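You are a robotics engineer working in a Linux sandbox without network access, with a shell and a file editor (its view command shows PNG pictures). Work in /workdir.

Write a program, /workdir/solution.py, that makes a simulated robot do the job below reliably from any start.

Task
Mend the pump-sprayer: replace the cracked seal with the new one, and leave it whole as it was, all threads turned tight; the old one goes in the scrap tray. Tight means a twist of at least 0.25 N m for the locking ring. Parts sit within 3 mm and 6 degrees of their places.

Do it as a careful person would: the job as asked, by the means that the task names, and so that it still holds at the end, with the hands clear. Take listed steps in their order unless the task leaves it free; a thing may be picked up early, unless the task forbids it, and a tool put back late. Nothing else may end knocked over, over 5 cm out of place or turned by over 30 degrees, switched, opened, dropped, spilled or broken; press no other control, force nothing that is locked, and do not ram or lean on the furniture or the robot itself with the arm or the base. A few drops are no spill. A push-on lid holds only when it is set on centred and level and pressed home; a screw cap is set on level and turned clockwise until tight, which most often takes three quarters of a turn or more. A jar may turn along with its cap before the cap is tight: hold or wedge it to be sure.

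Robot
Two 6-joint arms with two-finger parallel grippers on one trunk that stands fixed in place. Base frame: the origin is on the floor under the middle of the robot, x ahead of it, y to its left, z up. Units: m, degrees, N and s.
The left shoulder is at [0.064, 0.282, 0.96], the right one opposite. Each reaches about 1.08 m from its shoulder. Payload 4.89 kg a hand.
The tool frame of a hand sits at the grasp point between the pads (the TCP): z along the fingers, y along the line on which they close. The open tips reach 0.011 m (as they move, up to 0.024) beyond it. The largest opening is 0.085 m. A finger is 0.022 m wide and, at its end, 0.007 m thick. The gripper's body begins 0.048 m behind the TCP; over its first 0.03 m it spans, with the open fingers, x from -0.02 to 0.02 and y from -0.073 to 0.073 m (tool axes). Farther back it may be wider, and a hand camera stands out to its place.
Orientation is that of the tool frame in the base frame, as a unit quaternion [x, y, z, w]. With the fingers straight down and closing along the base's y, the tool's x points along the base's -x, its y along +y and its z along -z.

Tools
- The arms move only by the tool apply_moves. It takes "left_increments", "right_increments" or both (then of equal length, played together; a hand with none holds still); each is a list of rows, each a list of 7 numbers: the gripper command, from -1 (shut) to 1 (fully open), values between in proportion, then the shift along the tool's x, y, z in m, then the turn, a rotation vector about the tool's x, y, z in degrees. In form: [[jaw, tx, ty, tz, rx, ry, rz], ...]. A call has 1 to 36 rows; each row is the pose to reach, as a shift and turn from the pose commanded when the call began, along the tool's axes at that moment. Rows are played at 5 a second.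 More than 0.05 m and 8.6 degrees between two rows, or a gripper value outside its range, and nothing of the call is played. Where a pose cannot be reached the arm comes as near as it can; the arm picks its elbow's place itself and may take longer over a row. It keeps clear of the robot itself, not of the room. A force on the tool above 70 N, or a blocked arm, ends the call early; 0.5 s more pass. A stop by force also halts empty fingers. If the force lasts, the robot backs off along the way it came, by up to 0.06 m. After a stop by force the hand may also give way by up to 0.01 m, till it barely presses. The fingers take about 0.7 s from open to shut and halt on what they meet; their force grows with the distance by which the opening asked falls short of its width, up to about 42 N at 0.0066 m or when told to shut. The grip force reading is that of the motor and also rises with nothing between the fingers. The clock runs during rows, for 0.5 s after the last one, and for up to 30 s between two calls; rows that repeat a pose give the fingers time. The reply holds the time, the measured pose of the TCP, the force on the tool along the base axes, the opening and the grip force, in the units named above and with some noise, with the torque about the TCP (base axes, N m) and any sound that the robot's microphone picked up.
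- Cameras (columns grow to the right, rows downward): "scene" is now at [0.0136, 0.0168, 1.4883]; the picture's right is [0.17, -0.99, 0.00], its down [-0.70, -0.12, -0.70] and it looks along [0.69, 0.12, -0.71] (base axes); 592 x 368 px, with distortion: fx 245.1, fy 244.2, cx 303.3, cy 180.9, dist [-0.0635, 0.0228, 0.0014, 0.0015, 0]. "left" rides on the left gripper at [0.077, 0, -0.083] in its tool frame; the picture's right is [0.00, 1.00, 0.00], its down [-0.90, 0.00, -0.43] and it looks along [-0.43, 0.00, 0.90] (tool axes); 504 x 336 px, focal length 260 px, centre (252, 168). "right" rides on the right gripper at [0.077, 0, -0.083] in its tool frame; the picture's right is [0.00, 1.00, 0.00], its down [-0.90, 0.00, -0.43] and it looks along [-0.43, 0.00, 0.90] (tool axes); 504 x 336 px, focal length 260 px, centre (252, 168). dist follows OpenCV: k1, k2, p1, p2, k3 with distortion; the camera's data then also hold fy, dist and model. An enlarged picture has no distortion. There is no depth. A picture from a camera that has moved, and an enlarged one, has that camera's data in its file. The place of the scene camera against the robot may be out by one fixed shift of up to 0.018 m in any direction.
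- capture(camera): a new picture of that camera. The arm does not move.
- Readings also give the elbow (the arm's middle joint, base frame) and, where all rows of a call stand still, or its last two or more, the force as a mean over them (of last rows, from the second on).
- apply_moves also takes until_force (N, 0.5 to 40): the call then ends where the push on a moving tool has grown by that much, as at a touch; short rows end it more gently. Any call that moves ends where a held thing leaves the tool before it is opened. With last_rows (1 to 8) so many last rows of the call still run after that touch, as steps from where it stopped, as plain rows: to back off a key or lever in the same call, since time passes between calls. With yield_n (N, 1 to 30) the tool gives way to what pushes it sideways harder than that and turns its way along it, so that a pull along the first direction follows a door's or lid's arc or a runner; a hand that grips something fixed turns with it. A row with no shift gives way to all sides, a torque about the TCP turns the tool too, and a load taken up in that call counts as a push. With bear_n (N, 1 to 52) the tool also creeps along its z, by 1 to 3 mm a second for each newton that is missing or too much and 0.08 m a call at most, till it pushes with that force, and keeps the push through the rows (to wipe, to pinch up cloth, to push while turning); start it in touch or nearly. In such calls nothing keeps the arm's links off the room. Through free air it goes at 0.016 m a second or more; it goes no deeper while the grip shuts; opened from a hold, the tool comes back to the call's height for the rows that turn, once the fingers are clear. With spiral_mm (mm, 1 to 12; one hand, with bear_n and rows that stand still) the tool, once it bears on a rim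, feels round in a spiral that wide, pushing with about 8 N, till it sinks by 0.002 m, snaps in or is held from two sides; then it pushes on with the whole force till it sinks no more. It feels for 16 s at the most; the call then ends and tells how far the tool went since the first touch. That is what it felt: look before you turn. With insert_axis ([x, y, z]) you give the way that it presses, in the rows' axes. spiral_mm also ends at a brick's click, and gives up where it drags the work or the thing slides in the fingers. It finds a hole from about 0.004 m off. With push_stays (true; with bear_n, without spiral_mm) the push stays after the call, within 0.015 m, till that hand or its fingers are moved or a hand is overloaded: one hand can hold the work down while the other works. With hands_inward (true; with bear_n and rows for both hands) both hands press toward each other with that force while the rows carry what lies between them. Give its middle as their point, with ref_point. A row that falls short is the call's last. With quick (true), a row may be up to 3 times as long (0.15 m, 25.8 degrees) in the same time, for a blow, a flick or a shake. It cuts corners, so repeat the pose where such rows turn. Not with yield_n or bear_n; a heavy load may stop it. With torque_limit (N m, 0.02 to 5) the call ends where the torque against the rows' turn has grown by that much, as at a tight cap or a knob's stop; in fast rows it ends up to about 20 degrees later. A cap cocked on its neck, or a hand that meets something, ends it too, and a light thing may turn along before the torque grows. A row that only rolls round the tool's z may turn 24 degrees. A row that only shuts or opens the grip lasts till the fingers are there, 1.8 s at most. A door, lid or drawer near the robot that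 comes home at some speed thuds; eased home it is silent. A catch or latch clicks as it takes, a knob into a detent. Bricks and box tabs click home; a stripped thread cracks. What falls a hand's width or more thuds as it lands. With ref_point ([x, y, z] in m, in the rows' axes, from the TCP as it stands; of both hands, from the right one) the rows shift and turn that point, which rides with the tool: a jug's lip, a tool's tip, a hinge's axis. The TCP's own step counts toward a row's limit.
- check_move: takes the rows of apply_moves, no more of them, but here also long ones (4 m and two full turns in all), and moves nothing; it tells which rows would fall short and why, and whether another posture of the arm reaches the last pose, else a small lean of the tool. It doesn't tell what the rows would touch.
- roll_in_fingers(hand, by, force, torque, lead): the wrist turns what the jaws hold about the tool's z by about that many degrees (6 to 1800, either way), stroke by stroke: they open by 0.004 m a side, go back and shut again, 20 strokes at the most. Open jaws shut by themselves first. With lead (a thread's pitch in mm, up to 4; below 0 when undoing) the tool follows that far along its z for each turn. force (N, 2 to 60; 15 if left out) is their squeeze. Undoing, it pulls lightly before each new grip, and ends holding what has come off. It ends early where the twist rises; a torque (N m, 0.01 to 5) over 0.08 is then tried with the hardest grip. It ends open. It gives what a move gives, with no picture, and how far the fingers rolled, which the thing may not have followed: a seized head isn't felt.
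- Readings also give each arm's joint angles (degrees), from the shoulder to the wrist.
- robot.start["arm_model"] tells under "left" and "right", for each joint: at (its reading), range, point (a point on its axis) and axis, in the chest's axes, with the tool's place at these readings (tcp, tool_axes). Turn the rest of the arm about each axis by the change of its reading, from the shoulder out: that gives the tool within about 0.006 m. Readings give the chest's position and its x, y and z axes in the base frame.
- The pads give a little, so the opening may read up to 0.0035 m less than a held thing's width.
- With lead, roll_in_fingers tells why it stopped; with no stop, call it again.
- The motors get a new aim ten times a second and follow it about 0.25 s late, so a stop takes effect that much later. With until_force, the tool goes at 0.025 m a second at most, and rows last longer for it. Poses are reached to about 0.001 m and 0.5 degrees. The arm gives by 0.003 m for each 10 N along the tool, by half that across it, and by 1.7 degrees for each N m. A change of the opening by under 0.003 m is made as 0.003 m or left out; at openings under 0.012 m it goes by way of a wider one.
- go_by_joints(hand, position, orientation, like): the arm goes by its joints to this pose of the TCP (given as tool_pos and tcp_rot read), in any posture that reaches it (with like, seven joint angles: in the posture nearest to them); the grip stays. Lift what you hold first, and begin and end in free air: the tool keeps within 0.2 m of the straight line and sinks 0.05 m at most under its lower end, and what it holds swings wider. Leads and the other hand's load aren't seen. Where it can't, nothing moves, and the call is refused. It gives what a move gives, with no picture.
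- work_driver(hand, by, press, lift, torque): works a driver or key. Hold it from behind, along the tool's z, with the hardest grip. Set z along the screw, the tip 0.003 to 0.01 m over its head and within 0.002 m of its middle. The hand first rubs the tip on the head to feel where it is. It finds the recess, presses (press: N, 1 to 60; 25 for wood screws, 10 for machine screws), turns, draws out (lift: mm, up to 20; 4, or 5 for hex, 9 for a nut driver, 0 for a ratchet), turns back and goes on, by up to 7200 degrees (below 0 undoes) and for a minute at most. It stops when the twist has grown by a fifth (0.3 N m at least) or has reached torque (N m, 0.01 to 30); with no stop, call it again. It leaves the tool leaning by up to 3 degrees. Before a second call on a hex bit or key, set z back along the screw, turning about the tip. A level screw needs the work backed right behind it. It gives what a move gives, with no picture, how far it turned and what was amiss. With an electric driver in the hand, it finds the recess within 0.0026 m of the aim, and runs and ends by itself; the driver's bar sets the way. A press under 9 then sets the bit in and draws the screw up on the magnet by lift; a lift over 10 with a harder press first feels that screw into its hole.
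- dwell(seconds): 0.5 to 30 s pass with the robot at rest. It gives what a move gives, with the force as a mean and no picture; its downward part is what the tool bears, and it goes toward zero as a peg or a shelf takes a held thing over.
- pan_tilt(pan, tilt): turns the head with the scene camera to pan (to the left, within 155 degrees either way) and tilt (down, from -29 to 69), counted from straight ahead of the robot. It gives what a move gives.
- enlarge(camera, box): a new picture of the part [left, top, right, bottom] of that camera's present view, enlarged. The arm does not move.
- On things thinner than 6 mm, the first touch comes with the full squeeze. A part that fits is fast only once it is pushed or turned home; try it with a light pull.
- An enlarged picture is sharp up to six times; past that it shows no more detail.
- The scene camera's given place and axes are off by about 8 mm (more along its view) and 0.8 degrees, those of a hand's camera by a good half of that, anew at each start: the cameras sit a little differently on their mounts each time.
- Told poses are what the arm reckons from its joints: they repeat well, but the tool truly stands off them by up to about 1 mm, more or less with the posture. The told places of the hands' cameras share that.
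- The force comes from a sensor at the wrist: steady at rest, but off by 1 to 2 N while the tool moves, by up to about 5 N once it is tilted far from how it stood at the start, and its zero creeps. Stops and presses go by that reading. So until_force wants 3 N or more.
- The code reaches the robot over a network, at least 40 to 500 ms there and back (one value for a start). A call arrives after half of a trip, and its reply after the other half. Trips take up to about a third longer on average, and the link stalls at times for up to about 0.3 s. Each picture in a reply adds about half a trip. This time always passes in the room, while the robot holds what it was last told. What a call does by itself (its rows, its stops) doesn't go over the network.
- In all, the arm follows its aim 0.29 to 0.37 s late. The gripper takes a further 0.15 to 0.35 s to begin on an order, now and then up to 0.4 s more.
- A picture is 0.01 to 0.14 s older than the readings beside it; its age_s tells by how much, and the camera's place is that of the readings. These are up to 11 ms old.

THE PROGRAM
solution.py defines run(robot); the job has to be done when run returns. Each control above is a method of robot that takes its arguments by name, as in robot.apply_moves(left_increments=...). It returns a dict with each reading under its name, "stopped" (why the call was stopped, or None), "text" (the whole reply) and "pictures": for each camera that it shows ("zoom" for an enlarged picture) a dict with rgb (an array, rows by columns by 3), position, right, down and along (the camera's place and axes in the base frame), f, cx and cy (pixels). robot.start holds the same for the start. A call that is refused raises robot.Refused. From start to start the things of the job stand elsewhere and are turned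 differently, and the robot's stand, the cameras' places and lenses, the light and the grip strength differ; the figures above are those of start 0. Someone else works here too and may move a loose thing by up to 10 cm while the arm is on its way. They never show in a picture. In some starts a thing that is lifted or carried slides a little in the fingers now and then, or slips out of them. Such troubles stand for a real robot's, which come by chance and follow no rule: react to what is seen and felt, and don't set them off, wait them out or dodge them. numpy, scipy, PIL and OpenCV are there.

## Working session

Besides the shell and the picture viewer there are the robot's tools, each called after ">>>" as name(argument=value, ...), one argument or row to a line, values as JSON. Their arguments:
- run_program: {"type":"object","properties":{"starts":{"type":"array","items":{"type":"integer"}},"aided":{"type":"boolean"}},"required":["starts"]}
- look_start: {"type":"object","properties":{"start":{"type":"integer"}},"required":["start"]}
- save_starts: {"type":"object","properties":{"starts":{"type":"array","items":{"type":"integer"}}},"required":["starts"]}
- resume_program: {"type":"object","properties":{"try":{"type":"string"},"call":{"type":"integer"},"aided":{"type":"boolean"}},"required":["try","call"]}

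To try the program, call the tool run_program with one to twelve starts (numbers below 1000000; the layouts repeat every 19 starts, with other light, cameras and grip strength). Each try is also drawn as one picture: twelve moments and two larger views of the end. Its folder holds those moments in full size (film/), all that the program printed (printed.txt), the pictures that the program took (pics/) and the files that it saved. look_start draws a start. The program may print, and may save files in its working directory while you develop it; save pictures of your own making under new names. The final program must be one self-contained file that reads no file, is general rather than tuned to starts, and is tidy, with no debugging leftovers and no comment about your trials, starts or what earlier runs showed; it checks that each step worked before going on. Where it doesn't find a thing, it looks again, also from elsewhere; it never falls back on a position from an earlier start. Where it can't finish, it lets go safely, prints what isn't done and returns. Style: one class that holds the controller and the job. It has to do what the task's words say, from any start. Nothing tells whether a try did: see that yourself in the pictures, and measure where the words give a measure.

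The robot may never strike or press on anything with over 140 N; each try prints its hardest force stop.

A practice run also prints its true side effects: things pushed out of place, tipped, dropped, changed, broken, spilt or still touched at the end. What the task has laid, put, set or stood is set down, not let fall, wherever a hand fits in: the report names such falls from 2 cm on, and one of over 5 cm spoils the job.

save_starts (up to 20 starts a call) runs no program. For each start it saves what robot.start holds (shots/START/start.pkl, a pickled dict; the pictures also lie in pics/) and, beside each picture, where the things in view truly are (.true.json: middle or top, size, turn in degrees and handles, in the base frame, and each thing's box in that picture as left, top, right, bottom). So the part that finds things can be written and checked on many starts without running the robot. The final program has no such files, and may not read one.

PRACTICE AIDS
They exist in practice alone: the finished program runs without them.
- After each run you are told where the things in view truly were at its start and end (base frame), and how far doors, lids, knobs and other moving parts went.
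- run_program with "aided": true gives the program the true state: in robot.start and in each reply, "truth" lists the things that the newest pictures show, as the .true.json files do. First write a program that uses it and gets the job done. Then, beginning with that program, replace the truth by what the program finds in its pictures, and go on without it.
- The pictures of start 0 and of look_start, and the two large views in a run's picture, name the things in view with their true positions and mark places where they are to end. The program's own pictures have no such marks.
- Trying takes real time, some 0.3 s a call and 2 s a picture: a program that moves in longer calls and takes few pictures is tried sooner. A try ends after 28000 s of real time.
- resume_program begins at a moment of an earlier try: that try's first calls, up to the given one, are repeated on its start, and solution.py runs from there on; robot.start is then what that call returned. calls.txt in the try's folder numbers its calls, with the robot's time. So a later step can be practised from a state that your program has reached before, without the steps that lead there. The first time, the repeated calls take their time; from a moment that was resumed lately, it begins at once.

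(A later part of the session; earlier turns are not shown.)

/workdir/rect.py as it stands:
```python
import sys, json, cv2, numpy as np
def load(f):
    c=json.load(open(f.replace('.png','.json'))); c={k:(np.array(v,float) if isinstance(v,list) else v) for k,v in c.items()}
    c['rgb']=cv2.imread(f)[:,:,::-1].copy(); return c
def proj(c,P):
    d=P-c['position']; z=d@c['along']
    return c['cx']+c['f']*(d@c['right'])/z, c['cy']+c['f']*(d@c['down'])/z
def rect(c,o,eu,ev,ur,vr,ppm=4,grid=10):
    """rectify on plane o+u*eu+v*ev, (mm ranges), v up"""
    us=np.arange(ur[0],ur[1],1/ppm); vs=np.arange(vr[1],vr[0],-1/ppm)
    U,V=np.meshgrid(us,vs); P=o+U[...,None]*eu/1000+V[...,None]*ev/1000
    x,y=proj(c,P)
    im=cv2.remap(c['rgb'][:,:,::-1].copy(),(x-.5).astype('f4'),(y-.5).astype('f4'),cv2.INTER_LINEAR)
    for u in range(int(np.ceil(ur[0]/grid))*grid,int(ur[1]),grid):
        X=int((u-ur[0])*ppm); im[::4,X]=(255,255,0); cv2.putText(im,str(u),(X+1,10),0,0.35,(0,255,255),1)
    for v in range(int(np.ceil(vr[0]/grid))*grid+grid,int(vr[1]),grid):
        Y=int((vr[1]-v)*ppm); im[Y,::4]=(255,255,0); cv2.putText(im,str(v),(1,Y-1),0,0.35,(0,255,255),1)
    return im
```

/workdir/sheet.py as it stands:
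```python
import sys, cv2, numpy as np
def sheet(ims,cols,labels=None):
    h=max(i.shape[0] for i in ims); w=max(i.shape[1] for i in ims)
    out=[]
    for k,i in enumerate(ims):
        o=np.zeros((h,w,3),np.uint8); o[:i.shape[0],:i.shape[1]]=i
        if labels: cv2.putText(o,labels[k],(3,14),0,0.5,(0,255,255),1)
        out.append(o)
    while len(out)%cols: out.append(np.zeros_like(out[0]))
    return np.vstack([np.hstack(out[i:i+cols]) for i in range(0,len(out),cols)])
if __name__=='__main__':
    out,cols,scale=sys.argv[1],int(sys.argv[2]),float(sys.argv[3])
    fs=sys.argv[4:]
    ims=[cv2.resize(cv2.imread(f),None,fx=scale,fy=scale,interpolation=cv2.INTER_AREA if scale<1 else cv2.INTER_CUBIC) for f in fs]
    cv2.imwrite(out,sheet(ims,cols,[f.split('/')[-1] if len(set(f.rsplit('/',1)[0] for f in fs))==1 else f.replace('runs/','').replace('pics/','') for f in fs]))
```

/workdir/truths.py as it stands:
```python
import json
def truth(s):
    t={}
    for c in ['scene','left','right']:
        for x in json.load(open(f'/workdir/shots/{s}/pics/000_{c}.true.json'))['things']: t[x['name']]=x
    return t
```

View /workdir/tmp/a.png

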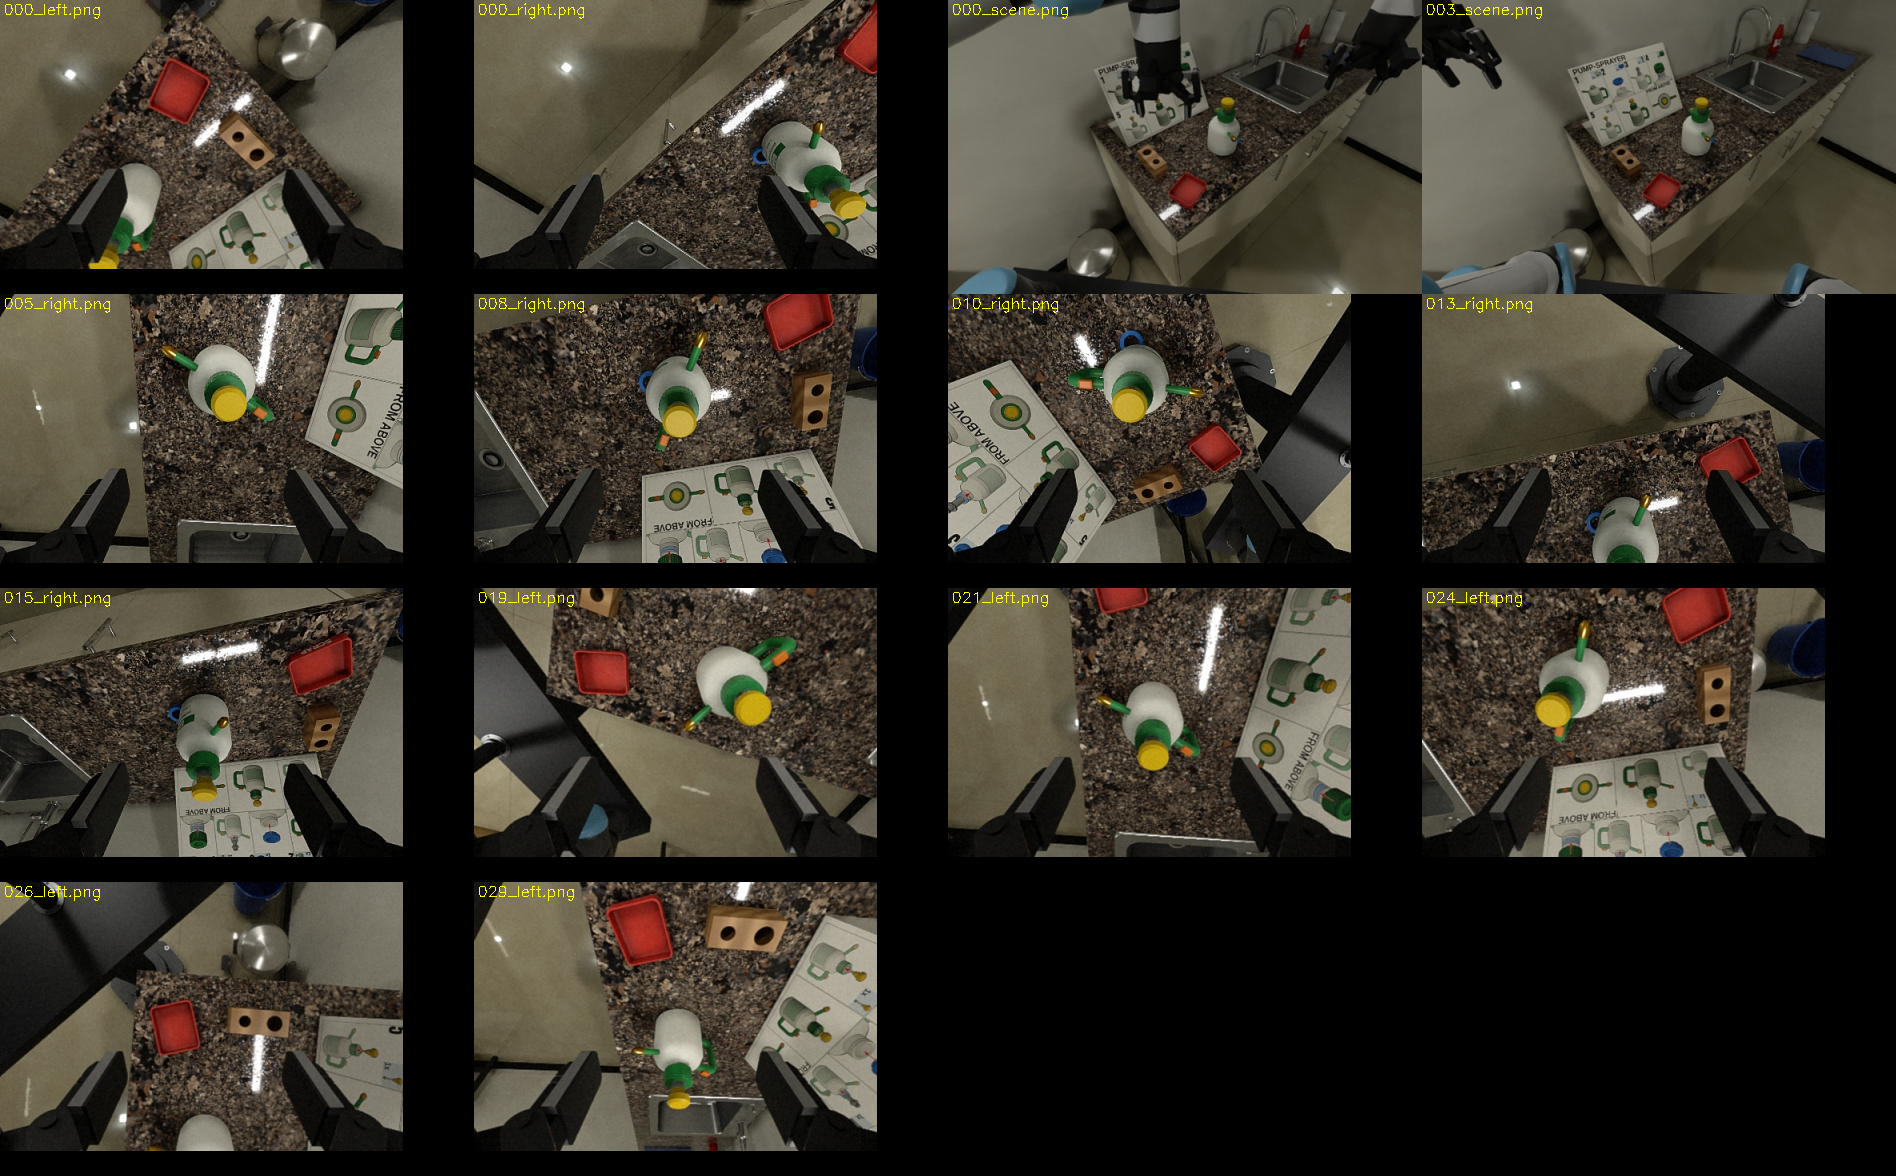

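```bash
cd /workdir; for d in 005 006 007 008 009 010 011 012 013; do echo $d: $(ls runs/${d}_start0/pics/*.png | xargs -n1 basename | sed 's/.png//' | tr '\n' ' '); done; cat t_dim.py
```

```text
005: 000_left 000_right 000_scene 003_right 007_zoom 011_zoom 012_left 017_left 018_zoom 020_left 024_left 029_left 030_zoom
006: 034_right 038_right 041_scene 042_zoom 063_left
007: 105_left 112_left 122_left 123_zoom 124_scene 125_zoom
008:
009: 126_left 133_left 134_scene 135_zoom 139_left 140_zoom 145_left 149_left 150_zoom 154_left 155_zoom 156_zoom 170_left 171_zoom
010: 178_left 181_left 182_zoom 186_left 187_zoom 190_left 191_zoom 195_left 196_zoom 197_scene 198_zoom 216_zoom 218_zoom
011: 184_zoom 192_left 193_zoom 197_left 198_zoom 199_scene 200_zoom 218_zoom 220_zoom 241_zoom 242_left 243_zoom
012: 245_zoom 255_left 256_zoom 268_left 269_zoom 272_left 283_left 297_left 311_left 323_left
013: 339_left 341_left 342_scene 343_zoom
from t_cal import *
from rect import *
log,truth,_=pickle.load(open('runs/015_start0/survey.pkl','rb'))
X={h:calib([p for hh,p,r,c in log if hh==h])[0] for h in('left','right')}
def cl(f,h):
    c=load(f); M=axes(c); x=X[h]; c['position']=c['position']+M@x[:3]-np.array([0,0,x[6]-.91]); M=M@Rot.from_rotvec(x[3:6]).as_matrix()
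    c['right'],c['down'],c['along']=M.T; return c
if __name__=='__main__':
    print(X)
    a=np.radians(-60); eu=np.array([np.cos(a),np.sin(a),0]); up=np.array([0,0,1.])
    A=rect(cl('runs/005_start0/pics/007_zoom.png','right'),np.array([.625,.058,1.02]),eu,up,(-35,35),(0,105),8,5)
    B=rect(cl('runs/005_start0/pics/011_zoom.png','right'),np.array([.625,.058,1.1045]),eu,up,(-35,35),(-5,100),8,5)
    c=load('runs/009_start0/pics/135_zoom.png'); v=np.array([.6255,.056,0])-c['position']; v[2]=0; v/=np.linalg.norm(v)
    C=rect(c,np.array([.6255,.056,1.0817]),np.cross(v,up),up,(-45,25),(-5,100),8,5)
    cv2.imwrite('tmp/a.png',np.hstack([A,B,C]))ls: cannot access 'runs/008_start0/pics/*.png': No such file or directory
basename: missing operand
Try 'basename --help' for more information.
```

```bash
cd /workdir; python3 sheet.py tmp/a.png 4 0.9 runs/005_start0/pics/{012_left,017_left,018_zoom,030_zoom}.png runs/007_start0/pics/{112_left,122_left,123_zoom}.png runs/009_start0/pics/{133_left,139_left,140_zoom,150_zoom}.png runs/010_start0/pics/{182_zoom,187_zoom}.png runs/011_start0/pics/{193_zoom,198_zoom,243_zoom}.png
```

```text
(no output)
```

View /workdir/tmp/a.png

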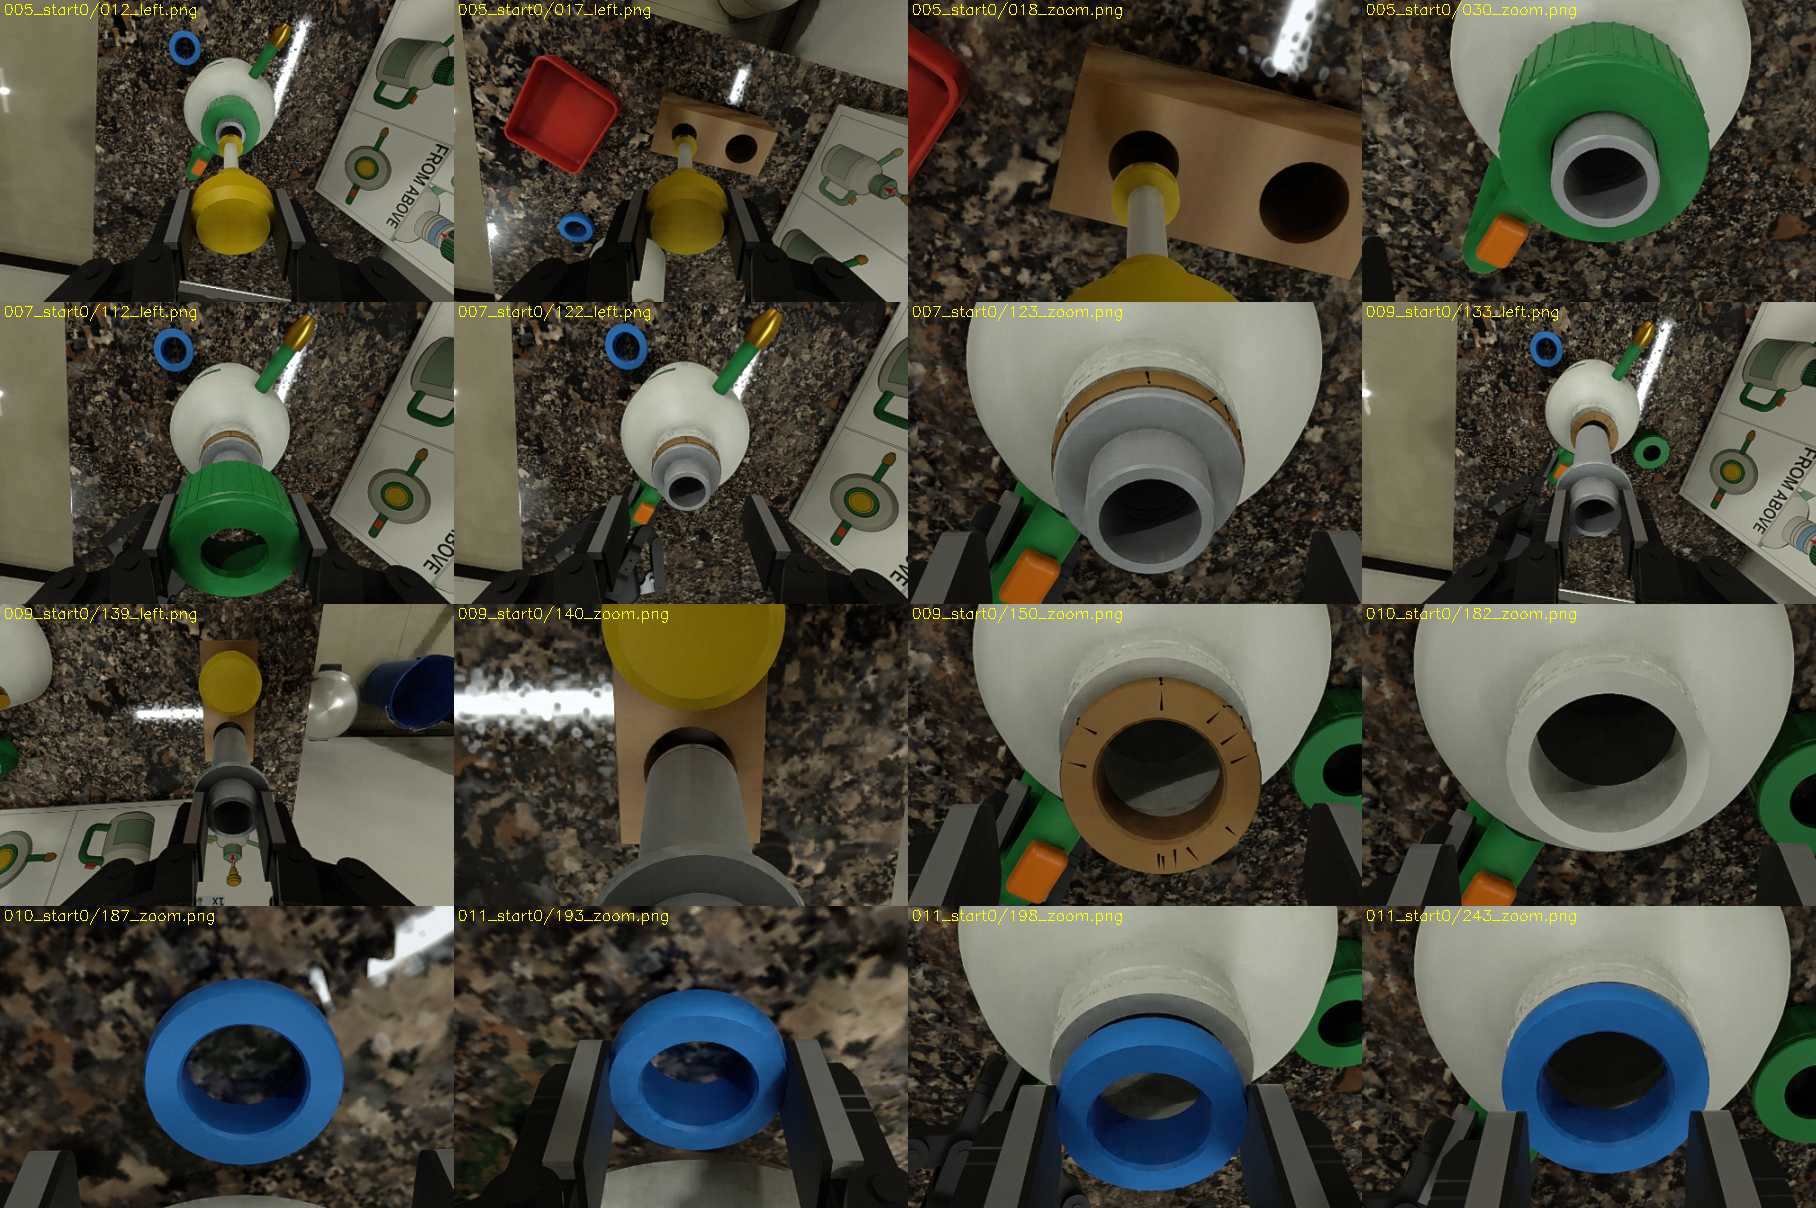

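```bash
cd /workdir; cat e3.py | head -40; echo ----; cat e8.py; echo ----; cat e9.py; echo ---; cut -c1-230 runs/012_start0/printed.txt | tail -42
```

```text
def run(robot):
    d=Dev(robot)
    ax=np.array([.625,.058,0]); yaw=-60
    R=ori(yaw,55); G=ax+hdir(yaw)*0.104+UP*(0.91+0.078)
    d.move('right',d.cmd['right'][0]+UP*0.08,w=0.06)
    d.move('right',G-R[:,2]*0.07+UP*0.08,R,tag='r')
    d.move('right',G-R[:,2]*0.07)
    d.cap('right')
    d.move('right',G,step=0.02,hold=2,tag='r')
    d.grip('right',0.0,'hold')
    d.cap('right')
    d.move('left',ax+UP*1.068,ori(150),step=0.02,hold=2,tag='l')
    d.grip('left',0.0,'grip')
    sc=d.cap('scene'); d.zoom('scene',sc,ax+UP*1.03,0.3)
    az=150
    for i in range(16):
        az+=2 if i<6 else 12
        d.move('left',None,ori(az),astep=4,hold=2,tag=f'az{az}')
        if i%3==0: d.show('right')
    d.cap('left')
    print(d.truth['locking ring'],d.truth['pump sprayer tank'])
    print(d.last['text'])
----
def run(robot):
    d=Dev(robot)
    ax=np.array([.6238,.057,0])
    B=np.array([.516,.277,0])
    d.move('left',ax+UP*1.15,w=0.05)
    d.move('left',B+UP*1.15,ori(225))
    d.move('left',B+UP*1.029,hold=2,step=0.02)
    d.grip('left',0,'grip')
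    d.move('left',B+UP*1.10,step=0.015); d.move('left',B+UP*1.21)
    d.move('left',ax+UP*1.21,ori(150))
    d.move('left',ax+UP*1.19,hold=2)
    q=d.cap('left'); d.zoom('left',q,ax+UP*1.07,0.07); print(d.truth['pump barrel'])
    d.move('left',ax+UP*1.09,step=0.005,until_force=4,tag='in')
    print(d.truth['pump barrel'])
    d.grip('left',0.05)
    d.move('left',ax+UP*1.15); 
    P=np.array([.744,.099,0])
    d.move('left',P+UP*1.15,ori(100),w=0.075); d.move('left',P+UP*0.96); d.move('left',P+UP*0.934,step=0.01,hold=2)
    d.grip('left',0,'grip')
    d.move('left',P+UP*1.13); d.move('left',ax+UP*1.13,ori(150));d.move('left',ax+UP*1.12,ori(270),hold=2)
    q=d.cap('left'); d.zoom('left',q,ax+UP*1.09,0.08); print(d.truth['pump barrel'],d.truth['locking ring'])
    d.move('left',ax+UP*1.06,step=0.003,until_force=4,tag='on')
    d.cap('left'); print(d.truth['locking ring'])
    z=d.cmd['left'][0][2]-0.0015; tot=0; az=270
    for k in range(4):
        for i in range(9):
            az-=30; z-=0.004*30/360; tot+=30
            r=d.move('left',ax+UP*z,ori(az),astep=6,hold=2,tag=f'tot{tot}',torque_limit=0.4)
            if r['stopped']: break
        d.cap('left'); print(d.truth['locking ring'])
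        if r['stopped']: break
        d.grip('left',0.07)
        d.move('left',way=[(ax+UP*z,ori(135)),(ax+UP*z,ori(270))],hold=1); az=270
        d.grip('left',0,'grip')
    d.note(robot.dwell(seconds=1)); d.show('left')
----
def run(robot):
    d=Dev(robot)
    p,R=d.cmd['left']; az=np.degrees(np.arctan2(R[1,0],R[0,0]))
    for i in range(30):
        az-=2
        d.move('left',None,ori(az),hold=2,tag=f'{i*2+2}')
        if d.last['left_ft_torque'][2]>0.6: break
    d.note(robot.dwell(seconds=2)); d.show('left')
    d.grip('left',0.07,'open')
    d.grip('right',0.06,'open')
    d.rel('right',-d.cmd['right'][1][:,2]*0.08)
    d.grip('left',0,'grip')
    for i in range(3): d.rel('left',[0,0,0.004],hold=4,tag='lift')
    d.cap('left'); print(d.truth['pump sprayer tank'])
    print(d.last['text'][-400:])
    d.move('left',None,ori(az+60),hold=2,tag='turn')
    d.cap('left'); print(d.truth['pump sprayer tank'],d.truth['locking ring'])
    sc=d.cap('scene'); d.zoom('scene',sc,d.cmd['left'][0]+UP*0.06,0.3)
---
 371.2 tot30          l p[0.6233 0.0567 1.0841] dcmd[-0.5    -0.3     0.1333] F[0.4, 0.6, -0.3] T[0.02, 0.1, -0.01] w0.0552 g41.4  
 373.5 tot60          l p[0.6237 0.0569 1.0839] dcmd[-0.1    -0.1     0.2667] F[0.4, 0.1, -0.3] T[0.0, 0.06, -0.02] w0.0552 g42.2  
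 375.8 tot90          l p[0.6237 0.0569 1.0837] dcmd[-0.1 -0.1  0.4] F[0.5, -0.1, -0.1] T[0.0, 0.07, 0.0] w0.0552 g41.4  
 378.0 tot120         l p[0.6236 0.057  1.0833] dcmd[-0.2     0.      0.3333] F[0.1, -0.5, -0.3] T[0.06, 0.0, -0.01] w0.0552 g41.3  
 380.3 tot150         l p[0.6236 0.0569 1.0832] dcmd[-0.2    -0.1     0.5667] F[0.0, -0.2, -0.5] T[0.03, 0.0, -0.02] w0.0552 g41.2  
 382.6 tot180         l p[0.6236 0.0569 1.0824] dcmd[-0.2 -0.1  0.1] F[0.8, 0.0, -0.5] T[-0.01, 0.12, -0.01] w0.0552 g41.3  
 384.8 tot210         l p[0.6236 0.0569 1.0823] dcmd[-0.2    -0.1     0.3333] F[0.3, 0.3, -0.7] T[-0.04, 0.04, 0.01] w0.0552 g41.4  
 387.1 tot240         l p[0.6235 0.057  1.0819] dcmd[-0.3     0.      0.2667] F[0.5, 0.7, -0.4] T[-0.11, 0.08, -0.01] w0.0552 g41.4  
 389.3 tot270         l p[0.6238 0.057  1.0816] dcmd[0.  0.  0.3] F[0.5, -0.1, -0.3] T[0.01, 0.07, 0.0] w0.0552 g41.7  
{'name': 'locking ring', 'centre': [0.624, 0.057, 1.073], 'size': [0.057, 0.057, 0.03], 'yaw': 165.0, 'tilt': 0, 'foot_top_z': [1.057, 1.088]}
 401.4 grip           l p[0.624  0.0572 1.0817] dcmd[0.2 0.2 0.4] F[0.3, 0.2, -0.3] T[-0.04, 0.01, -0.01] w0.0552 g41.7  
 403.7 tot300         l p[0.624  0.0573 1.0814] dcmd[0.2    0.3    0.4333] F[0.2, -0.1, -0.1] T[0.01, 0.05, 0.02] w0.0552 g41.6  
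 406.0 tot330         l p[0.6239 0.0574 1.0811] dcmd[0.1    0.4    0.4667] F[0.4, -0.3, -0.3] T[0.06, 0.05, 0.02] w0.0552 g41.8  
 408.2 tot360         l p[0.6237 0.0573 1.0806] dcmd[-0.1  0.3  0.3] F[0.4, 1.4, 0.0] T[0.02, 0.05, 0.03] w0.0552 g41.7  
 410.5 tot390         l p[0.6233 0.0574 1.0803] dcmd[-0.5     0.4     0.3333] F[-0.3, 0.7, 0.8] T[-0.05, 0.29, -0.04] w0.0552 g41.7  
 412.8 tot420         l p[0.6234 0.0575 1.0801] dcmd[-0.4     0.5     0.4667] F[-1.0, 0.3, 0.2] T[0.04, 0.07, -0.01] w0.0552 g41.3  
 415.0 tot450         l p[0.6239 0.0575 1.0799] dcmd[0.1 0.5 0.6] F[2.6, 1.6, -0.2] T[0.32, 0.36, 0.0] w0.0552 g41.6  
 417.3 tot480         l p[0.6237 0.0574 1.0796] dcmd[-0.1     0.4     0.6333] F[1.5, 2.3, -0.2] T[0.49, 0.78, 0.03] w0.0552 g41.7  
 419.6 tot510         l p[0.6239 0.0577 1.0792] dcmd[0.1    0.7    0.5667] F[3.0, -0.7, -0.3] T[0.12, 0.13, -0.04] w0.0552 g40.8  
 421.8 tot540         l p[0.6241 0.0575 1.0788] dcmd[0.3 0.5 0.5] F[1.7, -0.7, 0.1] T[0.59, 0.2, -0.06] w0.0552 g41.4  
{'name': 'locking ring', 'centre': [0.624, 0.057, 1.066], 'size': [0.057, 0.057, 0.03], 'yaw': -104.0, 'tilt': 0, 'foot_top_z': [1.051, 1.081]}
 434.4 grip           l p[0.6237 0.0572 1.0791] dcmd[-0.1  0.2  0.8] F[0.3, 0.5, 0.2] T[-0.07, 0.02, 0.0] w0.0552 g40.7  
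 436.7 tot570         l p[0.6236 0.0573 1.0788] dcmd[-0.2     0.3     0.8333] F[0.1, 0.4, -0.1] T[-0.05, -0.01, 0.02] w0.0552 g41.3  
 438.9 tot600         l p[0.6234 0.0573 1.0783] dcmd[-0.4     0.3     0.6667] F[0.2, 0.7, 0.2] T[-0.08, 0.04, 0.01] w0.0552 g41.5  
 441.2 tot630         l p[0.6234 0.0573 1.078 ] dcmd[-0.4  0.3  0.7] F[0.7, 0.2, 0.2] T[-0.02, 0.11, 0.01] w0.0552 g41.3  
 443.4 tot660         l p[0.6234 0.0573 1.0777] dcmd[-0.4     0.3     0.7333] F[1.2, 0.2, -0.1] T[-0.03, 0.12, 0.03] w0.0552 g41.3  
 446.0 tot690         l p[0.6235 0.0571 1.0774] dcmd[-0.3     0.1     0.7667] F[1.3, 1.5, -0.1] T[-0.04, 0.11, 0.02] w0.0552 g41.9  
 448.3 tot720         l p[0.6237 0.0574 1.077 ] dcmd[-0.1  0.4  0.7] F[0.4, 0.2, 0.4] T[-0.01, 0.03, 0.01] w0.0552 g41.0  
 450.5 tot750         l p[0.6236 0.0574 1.0767] dcmd[-0.2     0.4     0.7333] F[3.4, -0.3, -0.2] T[0.22, 0.09, 0.01] w0.0552 g41.2  
 452.8 tot780         l p[0.6239 0.0574 1.0764] dcmd[0.1    0.4    0.7667] F[0.7, 0.2, -0.1] T[0.01, 0.09, 0.01] w0.0552 g41.3  
 455.1 tot810         l p[0.6238 0.0575 1.0762] dcmd[0.  0.5 0.9] F[1.1, -0.2, -0.5] T[0.22, 0.06, 0.05] w0.0552 g41.4  
{'name': 'locking ring', 'centre': [0.624, 0.057, 1.063], 'size': [0.057, 0.057, 0.03], 'yaw': -15.0, 'tilt': 0, 'foot_top_z': [1.048, 1.078]}
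 467.2 grip           l p[0.6236 0.0573 1.0764] dcmd[-0.2  0.3  1.1] F[0.1, 0.5, -0.4] T[-0.12, -0.19, 0.0] w0.0552 g41.8  
 469.4 tot840         l p[0.6236 0.0574 1.0761] dcmd[-0.2     0.4     1.1333] F[0.1, -0.2, 0.1] T[0.05, 0.16, 0.02] w0.0552 g41.0  
 471.7 tot870         l p[0.6237 0.0572 1.0759] dcmd[-0.1     0.2     1.2667] F[-0.8, 0.5, 0.6] T[-0.08, 0.06, 0.02] w0.0552 g41.1  
 473.9 tot900         l p[0.6238 0.0572 1.0755] dcmd[0.  0.2 1.2] F[-0.6, 0.1, 0.3] T[-0.02, 0.06, 0.0] w0.0552 g41.5  
 476.2 tot930         l p[0.6238 0.0573 1.0751] dcmd[0.     0.3    1.1333] F[-0.2, 0.2, 0.2] T[0.02, 0.1, 0.02] w0.0552 g41.3  
 478.5 tot960         l p[0.6236 0.0573 1.0749] dcmd[-0.2     0.3     1.2667] F[-0.7, 0.2, 1.0] T[-0.03, 0.32, 0.02] w0.0552 g41.3  
 480.8 tot990         l p[0.6234 0.0572 1.0746] dcmd[-0.4  0.2  1.3] F[1.4, -0.1, 0.0] T[-0.08, 0.19, 0.04] w0.0552 g41.2  
 482.1 tot1020        l p[0.6227 0.0561 1.0744] dcmd[-1.1    -0.9     1.4333] F[-3.0, -2.8, -0.1] T[0.05, 0.09, -0.97] w0.0552 g41.4 stopped in row 4 (left hand): the torque grew by the amount asked; the commanded pose is now the 
{'name': 'locking ring', 'centre': [0.622, 0.056, 1.061], 'size': [0.057, 0.057, 0.03], 'yaw': 156.0, 'tilt': 0, 'foot_top_z': [1.046, 1.076]}
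 484.1                l p[0.6225 0.0562 1.0744] dcmd[-0.2  0.1  0. ] F[-2.5, -3.1, 0.6] T[0.18, 0.42, -0.53] w0.0552 g41.0  
```

```bash
cd /workdir; python3 - <<'E'
from truths import truth
import numpy as np
for s in range(19):
    t=truth(s); c=np.array(t['locking ring']['centre']); 
    def f(n): 
        x=t.get(n); return '(%.2f %.2f y%4d)'%(x['centre'][0],x['centre'][1],x['yaw']) if x else '-'
    se=t.get('new seal'); d=np.array(se['centre'])-c if se else None
    print(s,'tank (%.2f %.2f) yaw %4d tilt %d'%(c[0],c[1],t['pump sprayer tank']['yaw'],t['pump sprayer tank']['tilt']),'L%.2f R%.2f'%(np.hypot(c[0]-.06,c[1]-.42),np.hypot(c[0]-.06,c[1]+.42)),'seal', 'd%.3f a%4d z%.3f t%d L%.2f'%(np.hypot(*d[:2]),np.degrees(np.arctan2(d[1],d[0])),se['centre'][2],se['tilt'],np.hypot(se['centre'][0]-.06,se['centre'][1]-.42)) if se else '-','block',f('parts block'),'tray',f('scrap tray'),'leaf',f('leaflet'))
E
```

```text
0 tank (0.62 0.06) yaw  -60 tilt 0 L0.67 R0.74 seal d0.092 a-167 z0.917 t0 L0.61 block (0.50 0.26 y -45) tray (0.41 0.13 y -67) leaf (0.77 0.32 y -41)
1 tank (0.68 -0.06) yaw  -70 tilt 0 L0.78 R0.72 seal d0.135 a-154 z0.917 t0 L0.73 block (0.53 0.15 y -45) tray (0.43 0.04 y -69) leaf -
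2 tank (0.66 0.01) yaw    0 tilt 0 L0.72 R0.73 seal d0.098 a-152 z0.917 t0 L0.68 block (0.50 0.26 y -45) tray (0.41 0.12 y -56) leaf (0.79 0.29 y -39)
3 tank (0.62 -0.06) yaw   14 tilt 0 L0.74 R0.67 seal d0.057 a -60 z0.920 t6 L0.79 block (0.50 0.19 y -45) tray (0.40 0.05 y -28) leaf -
4 tank (0.73 -0.03) yaw  -24 tilt 0 L0.80 R0.77 seal d0.077 a-108 z0.917 t0 L0.83 block (0.53 0.15 y -45) tray (0.51 -0.07 y -48) leaf -
5 tank (0.63 -0.16) yaw  -36 tilt 0 L0.81 R0.63 seal d0.058 a -81 z0.920 t5 L0.86 block (0.50 0.12 y -45) tray (0.41 -0.05 y -55) leaf -
6 tank (0.69 -0.05) yaw   -4 tilt 0 L0.79 R0.73 seal d0.062 a-175 z0.919 t5 L0.74 block (0.50 0.19 y -45) tray (0.39 0.07 y -10) leaf -
7 tank (0.60 0.06) yaw   -6 tilt 2 L0.65 R0.72 seal d0.071 a-153 z0.917 t1 L0.61 block (0.43 0.26 y -45) tray (0.33 0.18 y -48) leaf -
8 tank (0.60 0.03) yaw  -43 tilt 0 L0.67 R0.70 seal d0.087 a -95 z0.917 t0 L0.71 block (0.43 0.26 y -45) tray (0.41 0.01 y -44) leaf -
9 tank (0.69 -0.18) yaw  -30 tilt 0 L0.87 R0.67 seal d0.083 a 151 z0.917 t0 L0.79 block (0.50 0.19 y -45) tray (0.45 0.02 y -47) leaf -
10 tank (0.69 0.04) yaw  -41 tilt 0 L0.73 R0.77 seal d0.191 a-108 z0.917 t0 L0.80 block (0.50 0.19 y -45) tray (0.47 -0.03 y -65) leaf -
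11 tank (0.51 0.13) yaw  -48 tilt 0 L0.54 R0.71 seal d0.091 a -96 z0.917 t0 L0.58 block (0.43 0.26 y -45) tray (0.33 0.10 y -26) leaf -
12 tank (0.78 -0.06) yaw  -97 tilt 0 L0.86 R0.80 seal d0.130 a-172 z0.917 t0 L0.77 block (0.57 0.26 y -45) tray (0.52 0.03 y -48) leaf -
13 tank (0.82 -0.14) yaw  -29 tilt 0 L0.94 R0.81 seal d0.076 a 173 z0.917 t0 L0.88 block (0.60 0.15 y -45) tray (0.65 0.07 y -44) leaf -
14 tank (0.58 -0.01) yaw  -99 tilt 0 L0.67 R0.66 seal d0.206 a-129 z0.917 t0 L0.70 block - tray (0.45 0.22 y-106) leaf -
15 tank (0.69 0.02) yaw   10 tilt 0 L0.74 R0.77 seal d0.101 a -80 z0.917 t0 L0.81 block (0.57 0.19 y -45) tray (0.45 0.05 y -44) leaf -
16 tank (0.40 -0.06) yaw  -53 tilt 0 L0.58 R0.50 seal d0.126 a-143 z0.917 t0 L0.60 block (0.48 0.18 y -90) tray (0.30 0.17 y-100) leaf (0.70 -0.10 y -82)
17 tank (0.64 -0.13) yaw  -10 tilt 0 L0.80 R0.65 seal d0.052 a-173 z0.920 t10 L0.77 block (0.46 0.22 y -45) tray (0.39 0.07 y -62) leaf -
18 tank (0.67 -0.01) yaw  -79 tilt 0 L0.75 R0.73 seal d0.189 a-136 z0.917 t0 L0.73 block (0.46 0.22 y -45) tray (0.36 0.10 y -20) leaf -
```

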